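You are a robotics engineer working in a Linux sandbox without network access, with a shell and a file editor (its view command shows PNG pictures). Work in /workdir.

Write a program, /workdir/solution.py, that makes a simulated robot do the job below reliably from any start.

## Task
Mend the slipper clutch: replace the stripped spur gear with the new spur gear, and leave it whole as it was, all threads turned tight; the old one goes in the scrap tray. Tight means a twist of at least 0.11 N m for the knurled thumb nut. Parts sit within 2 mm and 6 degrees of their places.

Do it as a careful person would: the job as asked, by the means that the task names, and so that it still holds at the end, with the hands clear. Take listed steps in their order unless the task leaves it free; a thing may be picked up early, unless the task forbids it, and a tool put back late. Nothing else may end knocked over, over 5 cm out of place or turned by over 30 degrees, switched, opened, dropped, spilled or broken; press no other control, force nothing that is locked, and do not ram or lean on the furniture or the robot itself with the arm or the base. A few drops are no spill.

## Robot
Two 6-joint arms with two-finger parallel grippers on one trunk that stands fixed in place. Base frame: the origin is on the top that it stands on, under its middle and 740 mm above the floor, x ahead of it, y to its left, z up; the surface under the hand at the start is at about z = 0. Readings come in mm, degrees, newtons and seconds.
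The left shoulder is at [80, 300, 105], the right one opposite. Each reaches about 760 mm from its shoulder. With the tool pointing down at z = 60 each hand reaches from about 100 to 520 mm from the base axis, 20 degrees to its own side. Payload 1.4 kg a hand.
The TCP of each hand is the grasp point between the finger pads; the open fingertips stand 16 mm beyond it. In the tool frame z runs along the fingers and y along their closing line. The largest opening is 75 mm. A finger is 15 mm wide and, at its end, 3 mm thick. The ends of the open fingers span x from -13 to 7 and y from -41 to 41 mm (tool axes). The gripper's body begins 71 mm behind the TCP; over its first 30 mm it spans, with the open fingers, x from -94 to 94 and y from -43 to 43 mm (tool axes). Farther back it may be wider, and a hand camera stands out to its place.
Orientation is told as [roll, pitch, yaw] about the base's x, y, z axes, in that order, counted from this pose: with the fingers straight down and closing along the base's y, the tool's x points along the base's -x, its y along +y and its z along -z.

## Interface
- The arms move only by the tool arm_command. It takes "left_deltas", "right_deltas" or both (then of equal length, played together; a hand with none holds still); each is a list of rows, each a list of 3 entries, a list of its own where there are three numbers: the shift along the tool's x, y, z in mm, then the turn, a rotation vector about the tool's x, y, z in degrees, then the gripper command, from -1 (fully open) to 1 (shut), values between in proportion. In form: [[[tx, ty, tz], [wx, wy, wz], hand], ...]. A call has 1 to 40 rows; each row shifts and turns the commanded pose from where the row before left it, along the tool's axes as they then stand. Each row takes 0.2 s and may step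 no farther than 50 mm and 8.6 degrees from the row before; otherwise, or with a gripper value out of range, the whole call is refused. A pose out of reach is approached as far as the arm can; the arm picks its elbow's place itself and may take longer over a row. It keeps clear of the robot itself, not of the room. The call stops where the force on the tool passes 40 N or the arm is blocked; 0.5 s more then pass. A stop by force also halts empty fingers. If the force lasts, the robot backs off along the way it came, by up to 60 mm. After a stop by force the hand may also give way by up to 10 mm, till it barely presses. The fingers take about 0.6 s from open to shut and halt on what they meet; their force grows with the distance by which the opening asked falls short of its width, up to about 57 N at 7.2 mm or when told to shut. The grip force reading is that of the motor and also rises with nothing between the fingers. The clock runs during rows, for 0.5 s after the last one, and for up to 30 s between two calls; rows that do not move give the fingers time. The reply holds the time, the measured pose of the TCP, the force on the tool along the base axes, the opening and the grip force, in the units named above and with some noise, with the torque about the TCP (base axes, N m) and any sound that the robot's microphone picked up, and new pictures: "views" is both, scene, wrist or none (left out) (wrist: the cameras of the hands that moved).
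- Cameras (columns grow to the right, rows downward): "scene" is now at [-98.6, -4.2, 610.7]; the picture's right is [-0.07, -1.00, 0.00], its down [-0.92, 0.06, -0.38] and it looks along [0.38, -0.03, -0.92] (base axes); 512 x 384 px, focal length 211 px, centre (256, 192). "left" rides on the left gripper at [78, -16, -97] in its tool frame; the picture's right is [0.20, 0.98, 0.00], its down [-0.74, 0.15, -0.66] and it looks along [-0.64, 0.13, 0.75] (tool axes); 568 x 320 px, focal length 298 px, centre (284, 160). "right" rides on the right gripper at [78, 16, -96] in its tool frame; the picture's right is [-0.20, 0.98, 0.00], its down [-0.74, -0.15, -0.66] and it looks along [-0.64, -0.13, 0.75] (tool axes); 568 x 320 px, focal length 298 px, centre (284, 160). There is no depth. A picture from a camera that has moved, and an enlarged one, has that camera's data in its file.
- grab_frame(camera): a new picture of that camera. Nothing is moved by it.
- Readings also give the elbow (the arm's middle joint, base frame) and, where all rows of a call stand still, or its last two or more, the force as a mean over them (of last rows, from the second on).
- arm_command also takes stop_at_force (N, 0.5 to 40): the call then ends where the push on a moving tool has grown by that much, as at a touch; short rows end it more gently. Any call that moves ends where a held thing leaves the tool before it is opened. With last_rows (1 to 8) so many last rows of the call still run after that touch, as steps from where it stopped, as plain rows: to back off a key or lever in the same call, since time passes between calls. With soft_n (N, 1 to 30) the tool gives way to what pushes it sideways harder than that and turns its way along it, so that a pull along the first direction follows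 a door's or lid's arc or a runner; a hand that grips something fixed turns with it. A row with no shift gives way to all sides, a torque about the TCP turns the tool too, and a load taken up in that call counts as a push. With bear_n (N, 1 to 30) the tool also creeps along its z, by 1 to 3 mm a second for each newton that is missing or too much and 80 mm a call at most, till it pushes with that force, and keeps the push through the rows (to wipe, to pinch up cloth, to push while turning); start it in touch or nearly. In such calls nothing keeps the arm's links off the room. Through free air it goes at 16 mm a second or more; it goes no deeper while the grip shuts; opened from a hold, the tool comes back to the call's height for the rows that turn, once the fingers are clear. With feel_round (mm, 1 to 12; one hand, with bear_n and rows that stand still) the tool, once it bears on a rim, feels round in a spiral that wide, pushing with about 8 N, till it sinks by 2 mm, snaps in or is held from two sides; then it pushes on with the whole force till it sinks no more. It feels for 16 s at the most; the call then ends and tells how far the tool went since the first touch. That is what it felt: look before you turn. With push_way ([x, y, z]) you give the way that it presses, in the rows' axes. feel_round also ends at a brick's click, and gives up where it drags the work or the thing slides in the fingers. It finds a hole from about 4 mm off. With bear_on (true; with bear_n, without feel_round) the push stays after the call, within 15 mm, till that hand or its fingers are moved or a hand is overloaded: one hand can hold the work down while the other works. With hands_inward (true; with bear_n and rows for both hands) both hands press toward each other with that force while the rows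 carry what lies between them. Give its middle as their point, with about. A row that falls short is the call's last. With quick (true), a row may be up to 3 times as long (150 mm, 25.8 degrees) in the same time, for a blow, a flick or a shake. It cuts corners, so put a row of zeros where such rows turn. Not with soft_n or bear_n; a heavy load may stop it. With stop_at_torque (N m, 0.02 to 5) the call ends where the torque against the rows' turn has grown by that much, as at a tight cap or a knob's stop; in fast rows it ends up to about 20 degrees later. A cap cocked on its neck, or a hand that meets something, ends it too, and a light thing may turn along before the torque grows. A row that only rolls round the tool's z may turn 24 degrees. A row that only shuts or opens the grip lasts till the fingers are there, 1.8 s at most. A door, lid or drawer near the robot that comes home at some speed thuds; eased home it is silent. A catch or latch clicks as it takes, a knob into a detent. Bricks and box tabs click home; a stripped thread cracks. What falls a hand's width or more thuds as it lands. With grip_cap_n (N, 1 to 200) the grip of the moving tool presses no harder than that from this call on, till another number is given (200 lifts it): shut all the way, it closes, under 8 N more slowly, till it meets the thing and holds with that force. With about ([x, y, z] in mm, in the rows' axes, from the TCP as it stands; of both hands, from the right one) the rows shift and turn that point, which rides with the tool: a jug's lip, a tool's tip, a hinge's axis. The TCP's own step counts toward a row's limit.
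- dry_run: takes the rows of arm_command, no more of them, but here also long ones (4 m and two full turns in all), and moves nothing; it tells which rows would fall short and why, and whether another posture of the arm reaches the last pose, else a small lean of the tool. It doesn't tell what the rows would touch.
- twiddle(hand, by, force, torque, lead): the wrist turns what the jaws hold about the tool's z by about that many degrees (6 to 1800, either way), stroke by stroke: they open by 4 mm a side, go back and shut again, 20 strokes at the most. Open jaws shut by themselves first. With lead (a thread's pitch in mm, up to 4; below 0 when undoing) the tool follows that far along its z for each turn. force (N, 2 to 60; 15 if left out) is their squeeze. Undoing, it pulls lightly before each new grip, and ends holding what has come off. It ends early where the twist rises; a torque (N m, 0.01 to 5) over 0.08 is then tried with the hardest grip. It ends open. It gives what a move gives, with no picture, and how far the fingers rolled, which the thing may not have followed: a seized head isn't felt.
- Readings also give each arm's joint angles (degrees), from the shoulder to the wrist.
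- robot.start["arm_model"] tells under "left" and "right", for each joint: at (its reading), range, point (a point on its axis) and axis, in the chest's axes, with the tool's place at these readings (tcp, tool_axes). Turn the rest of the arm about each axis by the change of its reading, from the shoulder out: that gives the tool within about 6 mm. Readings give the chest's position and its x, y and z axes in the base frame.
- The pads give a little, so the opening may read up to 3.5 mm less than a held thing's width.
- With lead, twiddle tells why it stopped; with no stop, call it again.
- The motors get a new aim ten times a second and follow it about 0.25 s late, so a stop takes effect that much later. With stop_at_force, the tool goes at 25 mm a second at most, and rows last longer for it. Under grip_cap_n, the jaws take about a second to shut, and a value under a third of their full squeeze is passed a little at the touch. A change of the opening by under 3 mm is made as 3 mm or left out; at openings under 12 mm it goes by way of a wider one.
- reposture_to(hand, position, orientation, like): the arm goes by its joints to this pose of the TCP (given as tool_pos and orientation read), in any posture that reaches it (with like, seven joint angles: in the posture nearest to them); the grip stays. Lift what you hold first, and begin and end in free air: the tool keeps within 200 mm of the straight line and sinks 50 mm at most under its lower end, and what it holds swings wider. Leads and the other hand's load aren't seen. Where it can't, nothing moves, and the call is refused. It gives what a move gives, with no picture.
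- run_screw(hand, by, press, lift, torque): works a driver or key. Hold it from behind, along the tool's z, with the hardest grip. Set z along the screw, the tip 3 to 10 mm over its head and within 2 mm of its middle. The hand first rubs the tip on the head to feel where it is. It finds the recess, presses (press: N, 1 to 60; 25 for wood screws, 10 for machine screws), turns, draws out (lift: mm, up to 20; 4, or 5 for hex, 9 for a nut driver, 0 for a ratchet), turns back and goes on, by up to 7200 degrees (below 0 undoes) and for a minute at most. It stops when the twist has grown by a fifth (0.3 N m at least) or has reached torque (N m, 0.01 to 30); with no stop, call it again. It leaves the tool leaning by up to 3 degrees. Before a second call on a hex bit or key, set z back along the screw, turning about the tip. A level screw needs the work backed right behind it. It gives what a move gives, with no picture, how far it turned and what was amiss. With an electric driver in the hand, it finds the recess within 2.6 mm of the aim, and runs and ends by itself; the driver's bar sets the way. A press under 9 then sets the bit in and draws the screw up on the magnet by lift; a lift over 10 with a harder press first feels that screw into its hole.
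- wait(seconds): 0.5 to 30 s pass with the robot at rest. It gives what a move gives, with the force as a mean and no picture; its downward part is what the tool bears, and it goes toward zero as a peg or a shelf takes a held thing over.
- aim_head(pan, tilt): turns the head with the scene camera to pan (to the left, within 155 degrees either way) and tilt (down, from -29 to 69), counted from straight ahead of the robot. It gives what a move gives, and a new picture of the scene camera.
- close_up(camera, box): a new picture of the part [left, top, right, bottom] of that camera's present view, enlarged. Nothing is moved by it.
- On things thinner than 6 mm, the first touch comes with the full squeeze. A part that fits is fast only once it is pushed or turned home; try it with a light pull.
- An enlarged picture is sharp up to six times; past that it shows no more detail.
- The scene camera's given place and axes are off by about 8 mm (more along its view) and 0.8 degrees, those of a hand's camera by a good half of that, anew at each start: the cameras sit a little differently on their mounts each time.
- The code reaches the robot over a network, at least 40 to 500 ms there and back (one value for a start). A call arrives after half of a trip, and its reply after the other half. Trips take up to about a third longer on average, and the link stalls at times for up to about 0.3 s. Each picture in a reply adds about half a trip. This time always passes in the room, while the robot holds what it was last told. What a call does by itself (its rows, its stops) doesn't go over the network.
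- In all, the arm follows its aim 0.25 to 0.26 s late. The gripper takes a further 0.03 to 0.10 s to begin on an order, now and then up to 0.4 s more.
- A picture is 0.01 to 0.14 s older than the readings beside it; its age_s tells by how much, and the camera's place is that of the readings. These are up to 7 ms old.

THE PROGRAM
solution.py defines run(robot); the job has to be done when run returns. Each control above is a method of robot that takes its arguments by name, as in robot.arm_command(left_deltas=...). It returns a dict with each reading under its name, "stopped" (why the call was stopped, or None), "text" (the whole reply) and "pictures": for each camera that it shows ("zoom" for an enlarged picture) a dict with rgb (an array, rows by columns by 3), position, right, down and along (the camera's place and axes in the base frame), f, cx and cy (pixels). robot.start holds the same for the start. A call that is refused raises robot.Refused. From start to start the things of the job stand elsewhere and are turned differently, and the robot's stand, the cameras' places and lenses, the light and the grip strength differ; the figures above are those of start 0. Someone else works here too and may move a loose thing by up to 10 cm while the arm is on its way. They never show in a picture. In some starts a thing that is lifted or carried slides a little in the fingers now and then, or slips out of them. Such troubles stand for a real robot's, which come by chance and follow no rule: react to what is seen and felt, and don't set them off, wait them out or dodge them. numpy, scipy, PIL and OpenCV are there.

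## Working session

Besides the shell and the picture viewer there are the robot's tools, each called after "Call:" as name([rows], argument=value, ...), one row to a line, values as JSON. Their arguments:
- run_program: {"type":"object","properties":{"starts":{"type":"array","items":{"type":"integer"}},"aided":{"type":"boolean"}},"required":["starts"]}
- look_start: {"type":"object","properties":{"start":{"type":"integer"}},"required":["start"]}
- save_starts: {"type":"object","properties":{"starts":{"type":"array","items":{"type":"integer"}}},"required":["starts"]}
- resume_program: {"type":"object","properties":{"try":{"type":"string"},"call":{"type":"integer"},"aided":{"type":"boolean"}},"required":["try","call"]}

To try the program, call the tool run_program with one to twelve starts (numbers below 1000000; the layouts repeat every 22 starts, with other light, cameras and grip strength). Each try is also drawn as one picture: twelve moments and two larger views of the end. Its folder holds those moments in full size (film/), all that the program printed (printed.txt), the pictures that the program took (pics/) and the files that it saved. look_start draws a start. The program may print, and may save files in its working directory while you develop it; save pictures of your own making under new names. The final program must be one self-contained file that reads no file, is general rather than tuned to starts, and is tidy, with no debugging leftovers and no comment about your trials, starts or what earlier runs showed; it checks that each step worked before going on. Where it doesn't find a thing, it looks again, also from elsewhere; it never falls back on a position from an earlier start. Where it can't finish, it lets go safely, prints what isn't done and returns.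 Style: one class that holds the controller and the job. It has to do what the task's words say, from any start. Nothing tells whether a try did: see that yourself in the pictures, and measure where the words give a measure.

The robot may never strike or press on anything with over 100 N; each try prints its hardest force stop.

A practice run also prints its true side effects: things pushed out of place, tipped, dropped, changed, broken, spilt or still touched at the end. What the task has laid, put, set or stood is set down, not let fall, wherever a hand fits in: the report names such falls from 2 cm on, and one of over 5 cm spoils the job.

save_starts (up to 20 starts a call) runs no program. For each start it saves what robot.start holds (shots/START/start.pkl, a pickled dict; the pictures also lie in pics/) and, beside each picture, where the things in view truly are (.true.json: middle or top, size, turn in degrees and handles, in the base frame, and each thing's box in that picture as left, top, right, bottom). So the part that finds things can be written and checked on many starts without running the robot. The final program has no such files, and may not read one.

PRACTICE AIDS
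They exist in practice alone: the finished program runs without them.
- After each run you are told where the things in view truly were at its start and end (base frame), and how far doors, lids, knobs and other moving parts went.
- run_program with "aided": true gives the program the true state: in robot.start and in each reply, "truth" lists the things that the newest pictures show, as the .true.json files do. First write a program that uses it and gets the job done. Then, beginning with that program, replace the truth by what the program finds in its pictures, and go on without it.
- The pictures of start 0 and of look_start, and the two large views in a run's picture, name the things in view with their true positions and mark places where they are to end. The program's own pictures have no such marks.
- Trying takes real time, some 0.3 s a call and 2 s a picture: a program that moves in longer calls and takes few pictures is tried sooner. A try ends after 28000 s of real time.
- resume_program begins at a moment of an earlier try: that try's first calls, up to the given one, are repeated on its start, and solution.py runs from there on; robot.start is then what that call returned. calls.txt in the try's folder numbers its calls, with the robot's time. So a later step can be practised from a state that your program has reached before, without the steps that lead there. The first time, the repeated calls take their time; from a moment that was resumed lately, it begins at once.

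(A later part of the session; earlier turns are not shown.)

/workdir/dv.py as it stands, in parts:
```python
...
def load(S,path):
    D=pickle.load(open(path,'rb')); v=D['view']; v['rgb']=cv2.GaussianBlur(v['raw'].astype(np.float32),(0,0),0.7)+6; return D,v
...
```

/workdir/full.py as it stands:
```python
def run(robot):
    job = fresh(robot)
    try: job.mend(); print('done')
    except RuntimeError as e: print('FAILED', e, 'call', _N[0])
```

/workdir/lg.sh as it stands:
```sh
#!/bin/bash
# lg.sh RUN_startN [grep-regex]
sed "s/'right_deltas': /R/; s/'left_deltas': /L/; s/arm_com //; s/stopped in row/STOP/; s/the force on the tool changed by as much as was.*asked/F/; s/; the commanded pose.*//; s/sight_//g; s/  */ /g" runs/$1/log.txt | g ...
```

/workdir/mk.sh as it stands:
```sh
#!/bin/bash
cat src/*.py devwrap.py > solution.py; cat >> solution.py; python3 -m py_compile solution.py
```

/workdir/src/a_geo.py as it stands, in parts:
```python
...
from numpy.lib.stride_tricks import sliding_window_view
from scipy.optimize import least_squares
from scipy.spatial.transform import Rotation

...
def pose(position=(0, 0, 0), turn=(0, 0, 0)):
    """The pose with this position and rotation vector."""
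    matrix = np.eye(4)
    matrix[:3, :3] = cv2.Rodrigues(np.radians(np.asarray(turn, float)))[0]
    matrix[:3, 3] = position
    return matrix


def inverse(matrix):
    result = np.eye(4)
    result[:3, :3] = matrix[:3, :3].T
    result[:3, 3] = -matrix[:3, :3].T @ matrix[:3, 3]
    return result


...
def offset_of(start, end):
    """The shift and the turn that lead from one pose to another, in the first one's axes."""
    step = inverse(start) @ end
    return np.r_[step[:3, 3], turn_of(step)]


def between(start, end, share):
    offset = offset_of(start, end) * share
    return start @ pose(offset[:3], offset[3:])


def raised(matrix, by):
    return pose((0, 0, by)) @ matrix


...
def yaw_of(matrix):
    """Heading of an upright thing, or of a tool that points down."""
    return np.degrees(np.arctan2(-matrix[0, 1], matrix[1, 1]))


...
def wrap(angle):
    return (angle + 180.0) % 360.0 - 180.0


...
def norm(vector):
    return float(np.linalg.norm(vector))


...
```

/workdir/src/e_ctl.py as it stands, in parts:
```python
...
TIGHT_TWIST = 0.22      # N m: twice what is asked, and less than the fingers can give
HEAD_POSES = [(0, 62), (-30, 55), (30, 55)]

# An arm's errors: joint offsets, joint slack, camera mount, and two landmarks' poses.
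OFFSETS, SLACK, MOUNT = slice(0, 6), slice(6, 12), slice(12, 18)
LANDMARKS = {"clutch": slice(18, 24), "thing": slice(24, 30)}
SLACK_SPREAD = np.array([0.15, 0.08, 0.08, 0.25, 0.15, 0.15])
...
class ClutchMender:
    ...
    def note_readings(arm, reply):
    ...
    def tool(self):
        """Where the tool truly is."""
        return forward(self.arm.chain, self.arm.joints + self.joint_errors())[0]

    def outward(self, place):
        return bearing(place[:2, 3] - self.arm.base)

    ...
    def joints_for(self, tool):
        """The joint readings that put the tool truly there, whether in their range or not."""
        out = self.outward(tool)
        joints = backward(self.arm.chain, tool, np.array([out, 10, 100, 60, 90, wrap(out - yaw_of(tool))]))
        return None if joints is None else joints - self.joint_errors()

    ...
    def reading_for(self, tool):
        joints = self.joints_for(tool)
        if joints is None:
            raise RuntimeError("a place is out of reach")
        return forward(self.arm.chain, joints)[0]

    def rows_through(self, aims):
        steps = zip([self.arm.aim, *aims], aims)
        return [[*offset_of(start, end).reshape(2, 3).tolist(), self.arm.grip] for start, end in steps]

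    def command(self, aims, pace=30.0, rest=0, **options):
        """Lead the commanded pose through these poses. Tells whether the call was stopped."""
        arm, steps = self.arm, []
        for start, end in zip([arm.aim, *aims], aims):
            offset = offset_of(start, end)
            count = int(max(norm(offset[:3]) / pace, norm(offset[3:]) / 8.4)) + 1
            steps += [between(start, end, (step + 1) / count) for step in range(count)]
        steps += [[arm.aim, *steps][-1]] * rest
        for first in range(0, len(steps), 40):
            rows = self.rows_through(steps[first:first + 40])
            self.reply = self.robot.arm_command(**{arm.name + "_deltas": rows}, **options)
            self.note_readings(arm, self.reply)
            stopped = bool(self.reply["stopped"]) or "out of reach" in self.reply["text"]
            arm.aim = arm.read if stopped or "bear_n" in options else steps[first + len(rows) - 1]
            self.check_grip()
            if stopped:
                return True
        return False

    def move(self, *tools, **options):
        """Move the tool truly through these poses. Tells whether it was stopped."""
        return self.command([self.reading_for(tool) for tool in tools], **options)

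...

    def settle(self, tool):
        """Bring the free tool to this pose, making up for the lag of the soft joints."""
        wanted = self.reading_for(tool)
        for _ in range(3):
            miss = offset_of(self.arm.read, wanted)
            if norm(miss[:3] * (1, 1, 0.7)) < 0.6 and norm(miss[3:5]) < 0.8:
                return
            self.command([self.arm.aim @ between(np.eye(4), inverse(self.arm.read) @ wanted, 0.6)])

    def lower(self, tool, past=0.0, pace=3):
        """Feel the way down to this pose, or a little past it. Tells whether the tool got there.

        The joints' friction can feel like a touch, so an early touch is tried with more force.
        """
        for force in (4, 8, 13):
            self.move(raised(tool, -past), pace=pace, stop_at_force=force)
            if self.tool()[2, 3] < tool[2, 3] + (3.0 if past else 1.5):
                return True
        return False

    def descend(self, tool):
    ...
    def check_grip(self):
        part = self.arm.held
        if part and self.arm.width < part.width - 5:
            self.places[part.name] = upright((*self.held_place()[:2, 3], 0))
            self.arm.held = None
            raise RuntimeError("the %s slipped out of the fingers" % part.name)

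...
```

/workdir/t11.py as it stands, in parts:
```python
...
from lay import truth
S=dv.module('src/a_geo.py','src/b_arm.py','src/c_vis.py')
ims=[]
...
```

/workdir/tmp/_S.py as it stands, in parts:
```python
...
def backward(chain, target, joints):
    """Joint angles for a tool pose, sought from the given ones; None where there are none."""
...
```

```bash
cd /workdir && sed -n 400,770p src/e_ctl.py; cat devwrap.py
```

```text
        return None

    def seek_in_scene(self, thing, centre):
        """Search the whole bench with the head; if need be with the arms drawn in."""
        for attempt, (pan, tilt) in enumerate(HEAD_POSES):
            if attempt == 1:
                working = self.arm
                for self.arm in self.arms:
                    self.stow()
                self.arm = working
            self.map_table(pan, tilt)
            place = self.seek(thing, "scene", np.array(centre, float), 520)
            if place is not None:
                self.places[thing.name] = place
                return
        raise RuntimeError("the %s is not to be found" % thing.name)

    def view_from(self, place, side=0, back=70):
        """A high pose from which the hand's camera overlooks this place."""
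        yaw = self.outward(place) + side
        back = min(back, self.distance(place) - 150) if side == 0 else back
        return self.leant_to_reach(tool_pose((*(place[:2, 3] - back * heading(yaw)), 152), yaw))

    def seek_again(self, thing):
        """Find a thing that is not where it was: near there with the hand, else with the head."""
        last = self.places[thing.name]
        for side in (0, 50, -50):
            tool = self.view_from(last, side)
            if self.can_get_to(tool, 0):
                self.travel(tool)
                place = self.seek(thing, "hand", last[:3, 3], 130)
                if place is not None:
                    self.places[thing.name] = place
                    return
        self.stow()
        self.seek_in_scene(thing, last[:3, 3])

    def home_in(self, thing, poses_for, hover):
        """Hover over a loose thing and see just where it is. Gives the pose to come down to.

        poses_for lists the poses that would do for a place of the thing, the best first.
        """
        for _ in range(3):
            place = self.places[thing.name]
            choice = next((index for index, tool in enumerate(poses_for(place))
                           if self.reaches(tool) and self.can_get_to(tool, hover)), None)
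            if choice is None:
                raise RuntimeError("the %s is out of reach" % thing.name)
            self.travel(raised(poses_for(place)[choice], hover))
            self.set_landmark("thing", place, 15, 15, 10 if place[2, 3] > 1 else 0.2, 0.1, 0.1,
                              5 if thing.period else 0.01)
            if self.sight_landmark("thing", thing, 25):
                self.places[thing.name] = self.arm.landmarks["thing"]
                return lambda: poses_for(self.arm.landmarks["thing"])[choice]
            self.seek_again(thing)
        raise RuntimeError("the %s is not where it seemed to be" % thing.name)

    def free_spots(self, part):
        """Places on the bare table where this arm can lay a part down, the best first."""
        self.map_table()
        room = cv2.distanceTransform(self.bare.astype(np.uint8), cv2.DIST_L2, 5) * CELL
        from_base = TABLE[..., :2] - self.arm.base
        reach = np.linalg.norm(from_base, axis=-1)
        from_shaft = np.linalg.norm(TABLE - self.on_shaft(0)[:3, 3], axis=-1)
        margins = [room - 22 - part.size / 2, reach - 150, 330 - reach, from_shaft - 135, from_base[..., 0] + 50]
        for other in (COVER, NUT, SPRING, PLATE, NEW_GEAR):
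            if other is not part and other.name in self.places:
                gap = 85 if COVER.name in (part.name, other.name) else 50
                margins.append(np.linalg.norm(TABLE - self.places[other.name][:3, 3], axis=-1) - gap)
        margin = np.min(margins, 0)
        merit = np.where(margin > 0, np.minimum(margin, 25) - 0.03 * from_shaft, -np.inf)
        while np.isfinite(merit.max()):
            spot = TABLE[np.unravel_index(merit.argmax(), merit.shape)]
            merit[np.linalg.norm(TABLE - spot, axis=-1) < 40] = -np.inf
            yield spot

    # ----- Getting an arm ready -----

    def work_with(self, arm):
        """Change to this arm; the first time, learn its errors from views of the clutch."""
        if arm is not self.arm and self.arm.landmarks:
            self.stow()
        self.arm = arm
        if arm.landmarks:
            return
        clutch = self.places[CLUTCH.name]
        self.open_to(FULL_OPENING)
        self.go(self.tucked(arm.home))
        mounted = self.sight_fingers()
        self.travel(self.tucked(self.outward(clutch)))
        mounted |= self.sight_fingers()
        self.set_landmark("clutch", upright((*clutch[:2, 3], 0), yaw_of(clutch)), 12, 12, 0.1, 0.05, 0.05, 3)
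        seen = 0
        for side, back in ((0, 70), (40, 30), (70, 45), (-40, 30), (-70, 45)):
            self.go(self.view_from(self.on_shaft(0), side, back))
            seen += self.sight_clutch(6 if seen else 35)
        if seen < 3 or not mounted:
            self.arms[self.arms.index(arm)].landmarks = {}
            raise RuntimeError("the hand's camera could not be set against the clutch")

    # ----- Work on the table -----

    def pick_up(self, part):
        def grips(place):
            out = self.outward(place)
            yaws = [yaw_of(place) + self.grip_turn(part)] if part.period else out + np.array(SIDES)
            return [self.grip_on(part, place, yaw, lean) for lean in LEANS for yaw in yaws]

        self.open_to(part.width + 18)
        grip = self.home_in(part, grips, part.height + 35)
        self.go(self.leant_to_reach(raised(grip(), part.height + 6)))
        self.descend(raised(grip(), 5))
        self.settle(raised(grip(), 5))
        if not self.sight_landmark("thing", part, 4):
            raise RuntimeError("the %s is not between the fingers" % part.name)
        self.lower(grip())
        self.close_on(part, self.arm.landmarks["thing"])
        self.go(raised(grip(), 12), pace=4)
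        self.sight_held()

    def grip_turn(self, part):
        """The hand's yaw, counted from the clutch's, for a part on the shaft."""
        turn = wrap(self.outward(self.on_shaft(0)) - yaw_of(self.on_shaft(0)))
        flip = 180 * round(turn / 180)
        return flip + np.clip(turn - flip, -part.leeway, part.leeway)

    def set_down(self, tool):
        """Lower the held part till it stands, at about this pose of the tool, and let go."""
        part = self.arm.held
        self.go(self.leant_to_reach(raised(tool, 12)))
        if not self.lower(tool, 5):
            raise RuntimeError("the %s found no footing" % part.name)
        place = self.held_place()
        self.places[part.name] = upright((*place[:2, 3], 0), yaw_of(place))
        self.open_to(part.width + 14)
        self.go(self.leant_to_reach(raised(self.tool(), part.height + 15)), pace=12)

    def lay_aside(self, part):
        for spot in self.free_spots(part):
            yaw = bearing(spot[:2] - self.arm.base)
            if self.can_get_to(self.holding_at(spot, yaw), 25):
                self.travel(raised(self.holding_at(spot, yaw), 25))
                self.sight_held()
                return self.set_down(self.holding_at(spot, yaw))
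        raise RuntimeError("there is no room for the " + part.name)

    def scrap(self, part):
        def poses(tray):
            floor = carry(tray, (0, 0, TRAY_FLOOR))
            return [self.leant_to_reach(self.holding_at(floor, self.outward(tray) + side)) for side in SIDES[:7]]

        tool = self.home_in(TRAY, poses, 70)
        self.sight_held()
        self.set_down(tool())

    # ----- Work on the shaft -----

    def on_shaft(self, height):
        return raised(self.arm.landmarks["clutch"], height)

    def shaft_yaw(self, part):
        return yaw_of(self.on_shaft(0)) + self.grip_turn(part)

    def held_on_shaft(self, height, turn=0):
        """The tool's pose for holding its part on the shaft's axis at this height."""
        part = self.arm.held
        if part.period:
            return self.on_shaft(height) @ inverse(self.arm.in_hand)
        return self.holding_at(self.on_shaft(height)[:3, 3], self.shaft_yaw(part) + turn)

    def held_height(self):
        return self.held_place()[2, 3]

    def reach_round(self, part, height):
        """Bring the open fingers down round a part on the shaft."""
        def grip():
            return self.grip_on(part, self.on_shaft(height), self.shaft_yaw(part))

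        self.open_to(part.width + 14)
        self.travel(raised(grip(), TRAVEL_HEIGHT - height - part.tips))
        self.sight_clutch()
        self.descend(raised(grip(), 4))
        self.sight_clutch()
        self.lower(grip())
        self.settle(grip())

    def take_off(self, part):
        self.reach_round(part, part.seat)
        if part is NUT:
            self.unscrew()
        else:
            self.close_on(part, self.on_shaft(part.seat))
        self.stack.pop()
        self.go(self.held_on_shaft(SHAFT_TOP + 5, wrap(yaw_of(self.tool()) - self.shaft_yaw(part))), pace=4)
        self.sight_held()

    def bring_over_shaft(self, turn=0):
        self.travel(self.held_on_shaft(SHAFT_TOP + 8, turn))
        self.sight_clutch()
        self.sight_held()
        self.go(self.held_on_shaft(SHAFT_TOP + 3, turn))
        self.settle(self.held_on_shaft(SHAFT_TOP + 3, turn))

    def lower_onto_shaft(self, seat, turn=0):
        """Lower the held part till it rests at about this height, feeling round any step."""
        shifts = [np.zeros(2), *ring(0.9, count=4), *ring(1.8, count=6), *ring(2.8, count=6)]
        for shift in shifts:
            aside = pose((*shift, 0))
            if shift.any():
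                height = self.held_height()
                self.move(aside @ self.held_on_shaft(height + 1.5, turn))
            if self.lower(aside @ self.held_on_shaft(seat, turn), 4):
                return
        raise RuntimeError("the %s would not go on the shaft" % self.arm.held.name)

    def let_go_on_shaft(self, part):
        self.open_to(part.width + 12)
        self.stack.append(part)
        self.places.pop(part.name, None)
        self.go(self.leant_to_reach(raised(self.tool(), 15)), pace=12)

    def slide_on(self, part):
        self.bring_over_shaft()
        self.lower_onto_shaft(part.seat)
        self.let_go_on_shaft(part)

    def snap_on(self, part):
        self.bring_over_shaft()
        for height in (88, 71):
            self.descend(self.held_on_shaft(height))
            self.sight_clutch()
            self.sight_held()
        self.go(self.held_on_shaft(69))
        self.settle(self.held_on_shaft(69))
        self.lower_onto_shaft(part.seat)
        for push in (20, 30):
            self.command([], rest=12, bear_n=push)
            if "snap" in self.reply["text"]:
                break
        self.open_to(FULL_OPENING)
        self.sight_clutch()
        seen = self.sight_on_shaft(part, part.seat)
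        self.let_go_on_shaft(part)
        if seen is None or abs(seen[2, 3] - part.seat) > 1.2 or tilt_of(seen) > 3:
            raise RuntimeError("the cover does not sit right")

    # ----- The nut -----

    def nut_grip(self, height, turn):
        return self.grip_on(NUT, self.on_shaft(height), self.shaft_yaw(NUT) + turn)

    def wrist_turn(self):
        return wrap(yaw_of(self.tool()) - self.shaft_yaw(NUT))

    def grip_nut_anew(self, height, turn, force=GRIP_FORCE):
        self.open_to(NUT.width + 10)
        self.go(*[self.nut_grip(height, angle) for angle in np.linspace(self.wrist_turn(), turn, 26)[1:]])
        self.settle(self.nut_grip(height, turn))
        self.close_on(NUT, self.on_shaft(height), force)

    def turn_nut(self, height, to, **options):
        """Turn the gripped nut along its thread. Gives its new height and whether it stopped."""
        start = self.wrist_turn()
        angles = np.linspace(start, to, int(abs(to - start) / 8) + 2)[1:]
        stopped = self.move(*[self.nut_grip(height + PITCH * (angle - start) / 360, angle) for angle in angles],
                            rest=4, **options)
        return height + PITCH * (self.wrist_turn() - start) / 360, stopped

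    def nut_is_loose(self):
        """Try the gripped nut with a light pull; it is left lifted only if it came along."""
        before, aim = self.tool()[2, 3], self.arm.aim
        self.command([raised(aim, 4.5)])
        if self.tool()[2, 3] - before > 2.8:
            return True
        self.command([aim])
        return False

    def unscrew(self):
        height = NUT.seat
        for stroke in range(22):
            self.grip_nut_anew(height, -STROKE / 2, GRIP_FORCE if stroke else HARDEST_GRIP)
            height = min(self.turn_nut(height, STROKE / 2)[0], THREAD_START)
            if self.nut_is_loose():
                return
        raise RuntimeError("the nut does not come off")

    def screw_on(self, part):
        self.bring_over_shaft(STROKE / 2)
        self.lower_onto_shaft(THREAD_START - 1.8, STROKE / 2)
        height, caught, drags = THREAD_START, False, [0.0]
        for _ in range(24):
            bias = 0 if caught else 1.0
            height, stopped = self.turn_nut(height - bias, -STROKE / 2, stop_at_torque=0.12)
            height = max(height + bias, NUT.seat)
            if not caught:
                caught = not self.nut_is_loose()
                if not caught:
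                    height = THREAD_START
                    self.lower_onto_shaft(THREAD_START - 1.8, self.wrist_turn())
            if not stopped:
                drags.append(self.arm.twist)
            elif caught and self.tighten(height, np.median(drags)):
                break
            self.grip_nut_anew(height, STROKE / 2)
        else:
            raise RuntimeError("the nut does not come tight")
        self.open_to(NUT.width + 14)
        self.sight_clutch()
        seen = self.sight_on_shaft(NUT, NUT.seat)
        self.let_go_on_shaft(NUT)
        if seen is None or abs(seen[2, 3] - NUT.seat) > 1.5:
            raise RuntimeError("the nut does not sit right")

    def tighten(self, height, drag):
        """Turn on in small steps till the twist, less the wrist's drag, is twice read as tight."""
        self.grip_nut_anew(height, 40, HARDEST_GRIP)
        tight = 0
        for turn in range(35, -45, -5):
            self.move(self.nut_grip(height, turn), rest=5)
            tight = tight + 1 if self.arm.twist - drag > TIGHT_TWIST else 0
            if tight == 2:
                return True
        return False

    # ----- The job -----

    def survey(self):
        """Find the things. Gives the arm for the work and the one for the stripped gear."""
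        self.seek_in_scene(self.assembly(), (200, 0, 0))
        clutch = self.places[CLUTCH.name]
        self.seek_in_scene(TRAY, clutch[:3, 3])
        self.seek_in_scene(NEW_GEAR, (*clutch[:2, 3], 20))
        nearest = min(self.distance(clutch, arm) for arm in self.arms)
        able = [arm for arm in self.arms if self.distance(clutch, arm) <= max(nearest, 355)]
        return [min(able, key=lambda arm: self.distance(self.places[thing.name], arm)) for thing in (NEW_GEAR, TRAY)]

    def handle(self, part, deliver):
        """Take a part from wherever it is, and deliver it."""
        for attempts_left in reversed(range(ATTEMPTS)):
            try:
                if not self.arm.held:
                    (self.take_off if self.stack and self.stack[-1] is part else self.pick_up)(part)
                return deliver(part)
            except RuntimeError as trouble:
                if not attempts_left:
                    raise
                print("Trying again:", trouble)
                self.recover(part)

    def recover(self, part):
        if not self.arm.held:
            self.open_to(part.width + 14)

    def mend(self):
        fitter, scrapper = self.survey()
        steps = [(fitter, part, self.lay_aside) for part in (COVER, NUT, SPRING, PLATE)]
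        steps += [(scrapper, OLD_GEAR, self.scrap)]
        steps += [(fitter, part, self.slide_on) for part in (NEW_GEAR, PLATE, SPRING)]
        steps += [(fitter, NUT, self.screw_on), (fitter, COVER, self.snap_on)]
        for arm, part, deliver in steps:
            self.work_with(arm)
            self.handle(part, deliver)
        self.stow()


SIDES = [0, -25, 25, -50, 50, -75, 75, -95, 95]
LEANS = [0, 8, 16, 24, 32]
ATTEMPTS = 1


# ======================= dev wrapper =======================
import pickle as _pk, time as _tm, sys as _sys
np.set_printoptions(precision=2, suppress=True, linewidth=200)
_LOG = open('log.txt', 'w'); _N = [0]; _FITS = [0]; _CLK = [0.0]
def log(*a): print('[%d %.0fs]' % (_N[0], _CLK[0]), *a, file=_LOG, flush=True)
def P6(T): return np.r_[T[:3, 3], turn_of(T)]
def T6(T): return np.r_[T[:3, 3], yaw_of(T), turn_of(inverse(upright((0,0,0),yaw_of(T))) @ T @ POINTING_DOWN)[:2]]
class _Robot:
    def __init__(s, r): s._r = r; s.start = r.start; s.Refused = r.Refused; s.job = None; s.truth = r.start.get('truth'); s.moves = []
    def __getattr__(s, n):
        f = getattr(s._r, n)
        def g(**k):
            r = f(**k); _N[0] += 1; _CLK[0] = r.get('clock', _CLK[0])
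            if r.get('truth'): s.truth = r['truth']
            if n not in ('close_up', 'grab_frame'):
                h = s.job.arm.name if s.job and s.job.arm else 'right'
                o = {a: (len(b) if a.endswith('deltas') else b) for a, b in k.items()}
                ex = [l for l in r['text'].split('\n') if not l.startswith(('left', 'right_', 'right j', 'chest', 'head', 'clock')) and l.strip()]
                if h + '_tool_pos' in r:
                    log(n[:7], o, r[h + '_tool_pos'], r[h + '_orientation'], 'F', r[h + '_ft_force'], 'T', r[h + '_ft_torque'], 'w', r[h + '_gripper_width'], r[h + '_finger_force'], r['stopped'] or '', ex or '')
                    if s.job and s.job.arm: s.moves.append((_N[0], h, s.job.arm.aim.copy(), {a: b for a, b in r.items() if a.startswith(h)}, o, r['stopped']))
                else: log(n, o, ex)
            return r
        return g
def _draw(view, shape, place):
    im = view['rgb'][:, :, ::-1]; im = cv2.convertScaleAbs(im, alpha=min(2.5, 130 / im.mean()))
    marks = outline_marks(view, shape, place, 6)
    if marks:
        off, tr = edge_offsets(view, marks, 3); at = np.vstack([m[2] for m in marks])
        for a, o, t in zip(at, off, tr): cv2.circle(im, tuple(np.round(a * 16).astype(int)), 14, (0, 255, 0) if t > 0.2 and abs(o) < 1.6 else (255, 0, 255), -1, cv2.LINE_AA, 4)
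    for h in view['hidden']: cv2.polylines(im, [np.round(np.clip(h,-1e4,1e4)).astype(np.int32)], True, (0, 128, 255), 1)
    return im
_mv = make_view
def make_view(picture):
    v = _mv(picture); v['raw'] = picture['rgb']; v['n'] = _N[0]; v['given'] = v['camera'].copy(); return v
_fit = fit_shape
def fit_shape(view, shape, guess, spread, search, rough):
    place, share, info = _fit(view, shape, guess, spread, search, rough); _FITS[0] += 1; views = [view]
    who = '<'.join([n for n in (_sys._getframe(i).f_code.co_name for i in range(1, 5)) if n not in ('learn', 'fit_shape', 'g', 'sight_landmark', '<listcomp>')][:2])
    name = 'f%03d' % _FITS[0]; c = pose(shape[-1]['points'].mean(0))
    log(name, who, 'share %.2f' % share, 'moved', offset_of(guess @ c, place @ c), 'at', np.r_[place[:3, 3], yaw_of(place)].round(1))
    im = _draw(views[0], shape, place); cv2.putText(im, '%s [%d] %.2f' % (name, _N[0], share), (3, 14), 0, 0.5, (0, 255, 255), 1)
    cv2.imwrite(name + '.jpg', im, [1, 88])
    _pk.dump(dict(view={k: v for k, v in views[0].items() if k != 'rgb' and isinstance(k, str)}, shape=shape, guess=guess, spread=spread, search=search, rough=rough, place=place, share=share, who=who), open(name + '.pkl', 'wb'))
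    return place, share, info
def checkpoint(job, tag):
    st = {k: v for k, v in job.__dict__.items() if k not in ('robot', 'reply')}
    parts = {id(v): k for k, v in globals().items() if isinstance(v, SimpleNamespace) and k.isupper()}
    class Pk(_pk.Pickler):
        def persistent_id(s, o): return parts.get(id(o))
    with open('ck_%d_%s.pkl' % (_N[0], tag), 'wb') as f: Pk(f).dump((st, _N[0], _FITS[0]))
    log('CHECKPOINT', tag)
def restore(robot, path):
    class Up(_pk.Unpickler):
        def persistent_load(s, i): return globals()[i]
    job = ClutchMender.__new__(ClutchMender); st, _N[0], _FITS[0] = Up(open(path, 'rb')).load(); job.__dict__.update(st)
    job.robot = _Robot(robot); job.robot.job = job; return job
def fresh(robot):
    r = _Robot(robot); job = ClutchMender(r); r.job = job; return job
def done(job): _pk.dump(job.robot.moves, open('moves.pkl', 'wb'))
def true_of(job, name): return [t for t in job.robot.truth if t['name'] == name and 'centre' in t][0]

def _trace(name, after=None):
    f = getattr(ClutchMender, name)
    def g(self, *a, **k):
        if name == 'handle': checkpoint(self, a[1].__name__ + '_' + a[0].name.split()[-1])
        log('>>>', name, *[x.name for x in a if hasattr(x, 'name')])
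        try: r = f(self, *a, **k)
        except RuntimeError as e: log('!!!', name, e); raise
        if after: log('<<<', name, after(self, r))
        return r
    setattr(ClutchMender, name, g)
_where = lambda j, r: P6(inverse(j.on_shaft(0)) @ j.held_place())
for _n in 'handle take_off pick_up lay_aside scrap slide_on screw_on snap_on seek_again recover'.split(): _trace(_n)
_trace('seek', lambda j, r: None if r is None else P6(r)); _trace('tighten', lambda j, r: r); _trace('nut_is_loose', lambda j, r: r)
_trace('lower_onto_shaft', _where); _trace('sight_on_shaft', lambda j, r: None if r is None else P6(r))
_trace('work_with', lambda j, r: (j.arm.errors[:6], offset_of(j.arm.given_mount, j.arm.mount), P6(j.on_shaft(0))))
_trace('map_table', lambda j, r: cv2.imwrite('map%d.png' % _N[0], np.hstack([cv2.resize(j.scene['raw'][:, :, ::-1], (480, 360)), cv2.resize(np.dstack([j.bare[::-1, ::-1]] * 3).astype(np.uint8) * 255, (560, 360))])))
```

```bash
cd /workdir && cat src/b_arm.py; cat dv.py; cat fits.py
```

```text
# ---------------------------------------------------------------------------------------------
# Arm kinematics
# ---------------------------------------------------------------------------------------------

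MOVING_JOINTS = [0, 1, 3, 4, 5, 6]


def read_chain(model, chest):
    """The arm's six moving joints, in the base frame."""
    axes = np.array(model["axis"])[MOVING_JOINTS] @ chest[:3, :3].T
    tool = pose(model["tcp"])
    tool[:3, :3] = Rotation.from_matrix(np.array(model["tool_axes"]).T).as_matrix()
    return {"at": np.array(model["at"])[MOVING_JOINTS],
            "range": np.array(model["range"])[MOVING_JOINTS],
            "axes": axes / np.linalg.norm(axes, axis=1, keepdims=True),
            "points": carry(chest, np.array(model["point"])[MOVING_JOINTS]),
            "tool": chest @ tool}


def forward(chain, joints):
    """The tool's pose, and each joint's axis and a point on it, at these joint angles."""
    moved, axes, points = np.eye(4), [], []
    for axis, point, change in zip(chain["axes"], chain["points"], joints - chain["at"]):
        axes.append(moved[:3, :3] @ axis)
        points.append(carry(moved, point))
        step = pose(turn=axis * change)
        step[:3, 3] = point - step[:3, :3] @ point
        moved = moved @ step
    return moved @ chain["tool"], np.array(axes), np.array(points)


def backward(chain, target, joints):
    """Joint angles for a tool pose, sought from the given ones; None where there are none."""
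    for _ in range(40):
        tool, axes, points = forward(chain, joints)
        error = np.r_[target[:3, 3] - tool[:3, 3], 3.5 * turn_of(target @ inverse(tool))]
        if norm(error) < 0.02:
            return joints
        slopes = np.vstack([np.radians(np.cross(axes, tool[:3, 3] - points)).T, 3.5 * axes.T])
        step = np.linalg.solve(slopes.T @ slopes + 1e-3 * np.eye(6), slopes.T @ error)
        joints = joints + step * min(1.0, 20 / np.abs(step).max())
    return None


# dev helpers for viewing fits
import cv2,numpy as np,pickle
def draw(S,view,shape,place,gain=None):
    im=view['rgb'][:,:,::-1]; im=cv2.convertScaleAbs(im,alpha=gain or min(2.5,130/im.mean()))
    marks=S.outline_marks(view,shape,place,6)
    if marks:
        off,tr=S.edge_offsets(view,marks,3); at=np.vstack([m[2] for m in marks])
        for a,o,t in zip(at,off,tr): cv2.circle(im,tuple(np.round(a*16).astype(int)),14,(0,255,0) if t>0.2 and abs(o)<1.6 else (255,0,255),-1,cv2.LINE_AA,4)
    for b in shape:
        if not b['channel']: cv2.polylines(im,[np.round(S.hull_of(S.project(view,S.carry(place,b['points'])))*16).astype(np.int32)],True,(0,255,255),1,cv2.LINE_AA,4)
    for h in view['hidden']: cv2.polylines(im,[np.round(h).astype(np.int32)],True,(0,128,255),1)
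    return im
def sheet(ims,cols=3,name='/workdir/tmp/a.png',scale=1):
    H=max(i.shape[0] for i in ims);W=max(i.shape[1] for i in ims); ims=[np.pad(i,((0,H-i.shape[0]),(0,W-i.shape[1]),(0,0))) for i in ims]
    while len(ims)%cols: ims.append(ims[0]*0)
    o=np.vstack([np.hstack(ims[i:i+cols]) for i in range(0,len(ims),cols)])
    cv2.imwrite(name,o if scale==1 else cv2.resize(o,None,fx=scale,fy=scale,interpolation=cv2.INTER_AREA))
def label(im,t): cv2.putText(im,str(t),(3,14),0,0.5,(0,255,255),1); return im
def module(*parts):
    import types,glob
    m=types.ModuleType('S'); src=''.join(open(f).read() for f in (parts or sorted(glob.glob('/workdir/src/*.py'))))
    open('/workdir/tmp/_S.py','w').write(src); exec(compile(src,'/workdir/tmp/_S.py','exec'),m.__dict__); return m
def load(S,path):
    D=pickle.load(open(path,'rb')); v=D['view']; v['rgb']=cv2.GaussianBlur(v['raw'].astype(np.float32),(0,0),0.7)+6; return D,v
def circles(S,v,place,rz,k=3,box=None):
    im=v['raw'][:,:,::-1]; im=cv2.resize(cv2.convertScaleAbs(im,alpha=min(2.5,130/im.mean())),None,fx=k,fy=k,interpolation=cv2.INTER_CUBIC)
    P=[]
    for r,z in rz:
        p=(S.project(v,S.carry(place,S.disc(r,z,z)[:48]))+.5)*k-.5; P.append(p)
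        for q in p: cv2.circle(im,tuple(np.round(q*16).astype(int)),20,(0,0,255),-1,cv2.LINE_AA,4)
    P=np.vstack(P); a=np.maximum(P.min(0)-25,0).astype(int); b=(P.max(0)+25).astype(int); return im[a[1]:b[1],a[0]:b[0]]
import sys,cv2,glob,dv
d=sys.argv[1]; cols=int(sys.argv[2]); ims=[]
for n in sys.argv[3:]:
    if '-' in n and n.replace('-','').isdigit(): a,b=map(int,n.split('-')); fs=[f'{d}/f{i:03d}.jpg' for i in range(a,b+1)]
    elif n.isdigit(): fs=[f'{d}/f{int(n):03d}.jpg']
    else: fs=sorted(glob.glob(f'{d}/{n}.png'))
    for f in fs:
        im=cv2.imread(f)
        if im is None: continue
        if f.endswith('png'): im=dv.label(cv2.convertScaleAbs(im,alpha=min(2.5,130/im.mean())),f.split('/')[-1][:-4])
        ims.append(im)
dv.sheet(ims,cols)
```

View /workdir/start0/pics/000_scene.png

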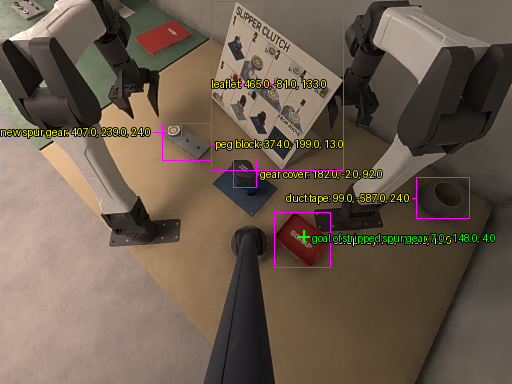

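```bash
cd /workdir && W=210 ./lg.sh 022_start1 | tail -42; python3 - <<'E'
import pickle,numpy as np
s=pickle.load(open('shots/0/start.pkl','rb'))
for n in('left','right'):
    m=s['arm_model'][n]; print(n); 
    for k in('at','range','axis','point'): print(k,np.round(m[k],2).tolist())
E
```

```text
[152 313s] {R2} [166.0, -43.5, 39.9] [2.6, -1.6, 66.3] F [-0.3, -0.3, -1.4] T [0.06, -0.01, 0.02] w 33.9 0.0 
[152 313s] >>> work_with right
[152 313s] <<< work_with (array([-0.01, -0.65, 0.55, 1.58, 2.42, 0.13]), array([-4.32, -1.34, 7.82, -0.3 , -0.3 , 0.42]), array([ 307.9 , -136.15, 0. , -0.01, -0.01, -45.26]))
[152 313s] CHECKPOINT g_spring
[152 313s] >>> handle spring
[152 313s] >>> take_off spring
[153 315s] {R4} [166.3, -43.4, 40.1] [2.6, -1.6, 66.3] F [0.0, 0.0, -0.5] T [-0.04, 0.01, -0.03] w 26.8 0.1 
[154 319s] {R15} [313.6, -124.9, 145.0] [2.4, -1.8, 33.7] F [-2.2, -2.1, -2.0] T [0.03, -0.01, 0.02] w 26.8 0.1 
[155 319s] f025 clutch share 0.91 moved [-0.02 -0.34 0.33 -0.02 0. 0.02] at [ 307.6 -136.4 0.3 -45.2]
[156 322s] {R7, 'stop_at_force': 4} [312.3, -125.6, 111.6] [2.4, -1.3, 33.7] F [1.8, 1.6, -0.1] T [-0.02, 0.0, 0.02] w 26.8 0.0 STOP 7 (right hand): F
[157 322s] f026 clutch share 0.90 moved [ 0.17 0.38 0.35 0.11 -0.04 0. ] at [ 308.7 -135.9 0.4 -45.3]
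[158 323s] {R1, 'stop_at_force': 4} [312.1, -126.5, 109.3] [2.4, -1.3, 33.7] F [1.2, 0.7, 0.4] T [-0.01, 0.04, 0.02] w 26.8 0.0 
[159 323s] {R1} [311.8, -125.3, 108.8] [2.4, -1.8, 33.4] F [-0.3, 0.1, 0.4] T [0.04, -0.01, 0.01] w 26.8 0.0 
[160 326s] {R6, 'grip_cap_n': 40} [311.7, -124.5, 109.6] [2.4, -1.9, 33.4] F [-0.4, 0.8, -0.1] T [0.01, 0.01, 0.03] w 11.2 37.9 
[161 328s] {R8} [311.9, -124.9, 137.2] [2.4, -2.0, 33.4] F [-3.0, -2.0, -0.9] T [0.01, -0.04, 0.03] w 11.2 38.2 
[162 328s] f027 held<take_off share 0.78 moved [-0.82 -0.08 -0.3 0.24 0.04 -0. ] at [ 0.6 0.1 19.4 78.5]
[162 328s] f028 held<take_off share 0.73 moved [-0.78 -0.39 -0.07 1.5 -0.88 -0. ] at [ 0.7 -0.1 19.2 78.5]
[162 328s] >>> lay_aside spring
[162 328s] >>> map_table
[163 329s] aim_hea {'pan': 0, 'tilt': 62} [312.1, -124.8, 137.2] [2.4, -2.0, 33.4] F [-1.4, -1.0, -1.5] T [0.0, -0.01, -0.01] w 11.2 38.4 
[163 329s] <<< map_table True
[164 329s] dry_run {R20} ['every row is in reach']
[165 335s] {R19} [104.7, 4.1, 43.7] [2.3, -1.7, 80.4] F [0.1, 1.0, 1.4] T [-0.03, 0.01, -0.01] w 11.2 38.7 
[166 335s] f029 held<lay_aside share 1.00 moved [-0.01 -0.13 -0.03 0.19 -0.02 0. ] at [ 0.7 0.1 19.4 78.5]
[166 335s] f030 held<lay_aside share 1.00 moved [-0.11 -0.4 0.35 1.01 -0.47 -0. ] at [ 0.9 0.1 19.1 78.5]
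[167 336s] {R1} [104.7, 4.1, 30.3] [2.3, -1.7, 80.4] F [-0.5, 0.7, 1.1] T [-0.03, -0.02, -0.01] w 11.2 38.5 
[168 338s] {R6, 'stop_at_force': 4} [105.0, 4.6, 17.0] [2.3, -1.6, 80.5] F [-0.1, 0.1, 0.5] T [0.0, 0.03, 0.02] w 11.2 37.8 STOP 6 (right hand): F
[169 340s] {R4} [105.1, 4.6, 17.1] [2.3, -1.6, 80.5] F [0.5, 0.0, 0.2] T [-0.01, 0.03, 0.0] w 27.3 0.1 
[170 341s] {R3} [105.6, 4.4, 41.6] [2.3, -1.6, 80.4] F [-1.3, 0.6, -0.9] T [0.04, -0.02, -0.03] w 27.3 0.0 
[170 341s] >>> work_with right
[170 341s] <<< work_with (array([-0.01, -0.54, 0.45, 1.59, 2.42, 0.12]), array([-4.32, -1.32, 7.82, -0.29, -0.3 , 0.42]), array([ 308.32, -135.97, 0. , -0.02, -0.02, -45.25]))
[170 341s] CHECKPOINT g_plate
[170 341s] >>> handle slipper plate
[170 341s] >>> take_off slipper plate
[171 342s] {R4} [105.6, 4.8, 41.9] [2.3, -1.6, 80.4] F [0.9, 0.4, -1.0] T [0.01, 0.01, 0.01] w 30.4 0.2 
[172 346s] {R18} [311.5, -124.7, 146.3] [2.3, -1.5, 33.8] F [-2.7, -2.1, -1.3] T [-0.01, -0.01, -0.01] w 30.4 0.0 
[173 346s] f031 clutch share 0.92 moved [ 0.28 -0.42 0.03 -0.08 0.01 -0.05] at [ 308.1 -136.5 0. -45.3]
[174 348s] {R9, 'stop_at_force': 4} [311.2, -124.9, 133.9] [2.3, -1.2, 33.6] F [0.1, -0.4, -0.8] T [-0.02, -0.03, 0.03] w 30.4 0.0 STOP 5 (right hand): F
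[175 350s] {R6, 'stop_at_force': 8} [312.3, -125.4, 106.1] [2.3, -1.8, 33.5] F [-1.1, 0.3, 0.9] T [0.0, -0.02, 0.01] w 30.4 0.0 
[176 351s] {R1, 'stop_at_force': 13} [312.3, -125.4, 106.2] [2.3, -1.8, 33.5] F [-2.4, 0.0, 0.1] T [0.0, 0.03, 0.01] w 30.4 0.0 
[176 351s] !!! take_off the hand met something on its way down
[176 351s] !!! handle the hand met something on its way down
left
at [0.17, 24.57, 0.0, 76.14, 78.83, 89.82, 0.36]
range [[-148.0, 173.0], [-88.0, 118.0], [0.0, 0.0], [2.0, 175.0], [-88.0, 88.0], [2.0, 178.0], [-118.0, 118.0]]
axis [[0.0, 0.0, -1.0], [0.0, 1.0, 0.0], [0.0, 0.0, 0.0], [0.0, 1.0, 0.0], [0.0, 1.0, 0.0], [1.0, -0.0, 0.01], [-0.01, 0.0, 1.0]]
point [[60.0, 300.0, -40.9], [80.0, 299.9, 0.0], [80.0, 299.9, 0.0], [189.8, 299.6, 240.1], [441.6, 298.8, 253.6], [481.7, 298.7, 179.9], [442.5, 298.7, 144.3]]
right
at [0.22, 4.09, 0.0, 99.08, 76.85, 90.12, 0.43]
range [[-148.0, 173.0], [-88.0, 118.0], [0.0, 0.0], [2.0, 175.0], [-88.0, 88.0], [2.0, 178.0], [-118.0, 118.0]]
axis [[0.0, 0.0, 1.0], [-0.0, 1.0, 0.0], [0.0, 0.0, 0.0], [-0.0, 1.0, 0.0], [-0.0, 1.0, 0.0], [-1.0, -0.0, 0.0], [-0.0, -0.0, -1.0]]
point [[60.0, -300.0, -40.9], [80.0, -299.9, 0.0], [80.0, -299.9, 0.0], [98.8, -299.8, 263.4], [351.1, -298.9, 265.9], [390.5, -298.8, 191.9], [351.0, -299.0, 156.6]]
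```

```bash
cd /workdir && W=150 ./lg.sh 022_start4 '\{R' | grep -B1 -A2 STOP | head -70; grep -h STOP -i runs/022_start4/log.txt | head -2; grep -h 'stopped in' runs/022_start4/log.txt | head -2
```

```text
[47 74s] {R1} [234.0, -254.0, 52.6] [-0.4, -3.2, 15.9] F [-0.3, 0.3, 0.2] T [0.02, 0.02, 0.02] w 52.7 39.9 
[48 76s] {R6, 'stop_at_force': 4} [233.5, -254.3, 39.3] [-0.3, -3.1, 16.0] F [0.2, 0.3, 0.1] T [0.0, 0.04, 0.01] w 52.7 39.8 STOP 6 (right hand): F
[49 77s] {R4} [233.7, -255.2, 39.4] [-0.3, -3.1, 15.9] F [-1.7, 0.1, -0.1] T [0.0, 0.0, -0.02] w 66.6 0.1 
[50 79s] {R6} [233.9, -255.9, 110.2] [-0.3, -3.1, 16.1] F [-0.3, -0.2, -1.3] T [0.01, -0.03, 0.03] w 66.6 0.2 
--
[52 84s] {R12} [281.1, -98.2, 150.5] [0.2, 0.5, 43.8] F [-2.2, -2.1, -1.0] T [-0.02, 0.02, -0.05] w 34.7 0.1 
[54 86s] {R5, 'stop_at_force': 4} [281.9, -98.8, 137.9] [0.3, 0.8, 43.8] F [0.4, 0.1, -1.5] T [0.03, 0.0, 0.01] w 34.7 0.1 STOP 5 (right hand): F
[55 87s] {R2, 'stop_at_force': 8} [282.6, -101.4, 130.0] [0.3, 0.8, 43.6] F [2.8, 1.8, 0.2] T [0.01, 0.03, -0.03] w 34.7 0.0 
[57 89s] {R2, 'stop_at_force': 4} [282.9, -100.9, 127.2] [0.2, 0.6, 43.7] F [0.0, 0.7, 1.2] T [0.0, 0.0, 0.01] w 34.7 0.2 
--
[172 347s] {R1} [138.9, -42.7, 30.6] [0.3, 1.3, 75.4] F [0.1, 0.7, -0.3] T [-0.01, -0.01, 0.0] w 18.7 40.5 
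[173 349s] {R6, 'stop_at_force': 4} [138.1, -43.7, 21.6] [0.4, 1.4, 75.4] F [-1.0, -0.7, 0.0] T [0.02, -0.02, -0.02] w 18.7 40.9 STOP 6 (right hand): 
[174 350s] {R4} [138.1, -43.7, 21.7] [0.3, 1.4, 75.4] F [-0.2, -0.4, -0.6] T [-0.01, -0.01, -0.01] w 33.7 0.0 
[175 351s] {R2} [137.9, -44.1, 44.3] [0.3, 1.5, 75.5] F [-0.4, -0.3, -1.9] T [0.04, -0.01, -0.02] w 33.7 0.1 
--
[177 357s] {R15} [280.0, -99.0, 150.3] [0.0, 1.0, 44.0] F [-2.8, -1.8, -1.8] T [0.06, 0.02, 0.02] w 26.5 0.2 
[179 358s] {R7, 'stop_at_force': 4} [280.0, -99.2, 144.2] [0.0, 1.1, 44.0] F [0.8, -0.3, -0.7] T [0.01, 0.01, 0.02] w 26.5 0.1 STOP 3 (right hand): F
[180 360s] {R6, 'stop_at_force': 8} [283.8, -97.2, 117.3] [0.3, 0.8, 43.6] F [0.6, 1.3, -0.1] T [-0.01, 0.02, -0.03] w 26.5 0.0 
[181 361s] {R1, 'stop_at_force': 13} [283.8, -97.3, 117.3] [0.3, 0.8, 43.6] F [0.7, 0.5, 1.5] T [-0.01, 0.0, -0.01] w 26.5 0.1 
[35 55s] arm_com {'right_deltas': 11, 'stop_at_force': 4} [281.0, -98.1, 96.0] [-0.7, 0.5, -43.9] F [0.5, 0.3, -0.3] T [0.0, 0.05, -0.02] w 67.0 0.0  
[37 57s] arm_com {'right_deltas': 2, 'stop_at_force': 4} [281.0, -98.0, 91.2] [-0.7, 0.5, -43.9] F [-0.3, 0.6, 0.6] T [-0.01, 0.02, 0.02] w 67.0 0.2  
[48 76s] arm_com {'right_deltas': 6, 'stop_at_force': 4} [233.5, -254.3, 39.3] [-0.3, -3.1, 16.0] F [0.2, 0.3, 0.1] T [0.0, 0.04, 0.01] w 52.7 39.8 stopped in row 6 (right hand): the force on the tool changed by as much as was asked; the commanded pose now lies on the row's line, as far along as the tool got ["stopped in row 6 (right hand): the force on the tool changed by as much as was asked; the commanded pose now lies on the row's line, as far along as the tool got"]
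[54 86s] arm_com {'right_deltas': 5, 'stop_at_force': 4} [281.9, -98.8, 137.9] [0.3, 0.8, 43.8] F [0.4, 0.1, -1.5] T [0.03, 0.0, 0.01] w 34.7 0.1 stopped in row 5 (right hand): the force on the tool changed by as much as was asked; the commanded pose now lies on the row's line, as far along as the tool got ["stopped in row 5 (right hand): the force on the tool changed by as much as was asked; the commanded pose now lies on the row's line, as far along as the tool got"]
```

```bash
cd /workdir && cat runs/*/log.txt | grep -o "\[[\"'].*" | sed 's/[0-9.]\+/N/g' | sort | uniq -c | sort -rn | cut -c1-330 | head -30
```

```text
     30 ["stopped in row N (right hand): the force on the tool changed by as much as was asked; the commanded pose now lies on the row's line, as far along as the tool got"]
     13 ['every row is in reach']
      4 ['heard: pop']
      2 ['stopped in row N (right hand): the torque grew by the amount asked; the commanded pose is now the measured one']
      2 ["right hand would fall short: row N, N (row N: the arm would meet the robot's body; short by N mm and N degrees; no clear posture reaches the last pose from here; it does with the tool turned by [N, N, N] degrees about the base axes)"]
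      1 ['heard: snap']
      1 ['fingers rolled: N', 'strokes: N']
      1 ["right hand would fall short: row N (row N: the arm would meet the robot's body; short by N mm and N degrees; no clear posture reaches the last pose from here; it does with the tool turned by [N, N, N] degrees about the base axes)"]
      1 ["right hand out of reach, approached as far as the arm can: row N (row N: the arm would meet the robot's body; short by N mm and N degrees)"]
```

```bash
cd /workdir && python3 - <<'E'
import re
p='src/e_ctl.py'; s=open(p).read()
def rep(a,b):
    global s
    assert s.count(a)==1,(s.count(a),a); s=s.replace(a,b)
rep('''        out = self.outward(tool)
        joints = backward(self.arm.chain, tool, np.array([out, 10, 100, 60, 90, wrap(out - yaw_of(tool))]))
''','''        out, sense = self.outward(tool), np.sign(self.arm.chain["axes"][0, 2])
        usual = np.array([sense * out, 10, 100, 60, 90, sense * wrap(out - yaw_of(tool))])
        joints = backward(self.arm.chain, tool, usual)
''')
rep('''            rows = self.rows_through(steps[first:first + 40])
            self.reply = self.robot.arm_command(**{arm.name + "_deltas": rows}, **options)
            self.note_readings(arm, self.reply)
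            stopped = bool(self.reply["stopped"]) or "out of reach" in self.reply["text"]
            arm.aim = arm.read if stopped or "bear_n" in options else steps[first + len(rows) - 1]
            self.check_grip()
''','''            line = steps[first:first + 40]
            self.reply = self.robot.arm_command(**{arm.name + "_deltas": self.rows_through(line)}, **options)
            self.note_readings(arm, self.reply)
            stopped = bool(self.reply["stopped"]) or "out of reach" in self.reply["text"]
            if "on the row's line" in self.reply["text"]:
                arm.aim = nearest_on([arm.aim, *line], arm.read)
            else:
                arm.aim = arm.read if stopped or "bear_n" in options else line[-1]
            self.check_grip()
''')
rep('''    def settle(self, tool):
        """Bring the free tool to this pose, making up for the lag of the soft joints."""
        wanted = self.reading_for(tool)
        for _ in range(3):
            miss = offset_of(self.arm.read, wanted)
            if norm(miss[:3] * (1, 1, 0.7)) < 0.6 and norm(miss[3:5]) < 0.8:
                return
            self.command([self.arm.aim @ between(np.eye(4), inverse(self.arm.read) @ wanted, 0.6)])
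''','''    def allow_for_lag(self):
        """The soft joints rest a little off their aim; count further moves more from where they are."""
        self.arm.aim = between(self.arm.aim, self.arm.read, 0.6)

    def settle(self, tool):
        """Bring the free tool just to this pose."""
        for _ in range(3):
            miss = offset_of(self.tool(), tool)
            if norm(miss[:3] * (1, 1, 0.7)) < 0.6 and norm(miss[3:5]) < 0.8:
                return
            self.allow_for_lag()
            self.move(tool)
''')
rep('''        for force in (4, 8, 13):
            self.move(raised(tool, -past), pace=pace, stop_at_force=force)
            if self.tool()[2, 3] < tool[2, 3] + (3.0 if past else 1.5):
                return True
        return False
''','''        for force in (5, 9, 14, 14):
            touched = self.move(raised(tool, -past), pace=pace, stop_at_force=force)
            if self.tool()[2, 3] < tool[2, 3] + (3.0 if past else 1.5):
                return True
            if not touched:
                self.allow_for_lag()
        return False
''')
rep('''

SIDES = [0, -25, 25, -50, 50, -75, 75, -95, 95]
LEANS = [0, 8, 16, 24, 32]
ATTEMPTS = 1
''','')
rep('''HEAD_POSES = [(0, 62), (-30, 55), (30, 55)]
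''','''HEAD_POSES = [(0, 62), (-30, 55), (30, 55)]
SIDES = [0, -25, 25, -50, 50, -75, 75, -95, 95]     # yaws of the hand, from the arm's own plane
LEANS = [0, 8, 16, 24, 32]
ATTEMPTS = 1
''')
open(p,'w').write(s)
p='src/a_geo.py'; s=open(p).read()
rep('from scipy.optimize import least_squares\n','')
rep('''def raised(matrix, by):''','''def nearest_on(line, target):
    """The pose nearest to the target on a line through poses."""
    poses = (between(start, end, share) for start, end in zip(line, line[1:]) for share in np.linspace(0, 1, 11))
    return min(poses, key=lambda step: norm(offset_of(step, target)))


def raised(matrix, by):''')
open(p,'w').write(s)
E
./mk.sh < full.py; echo ok
```

```text
ok
```

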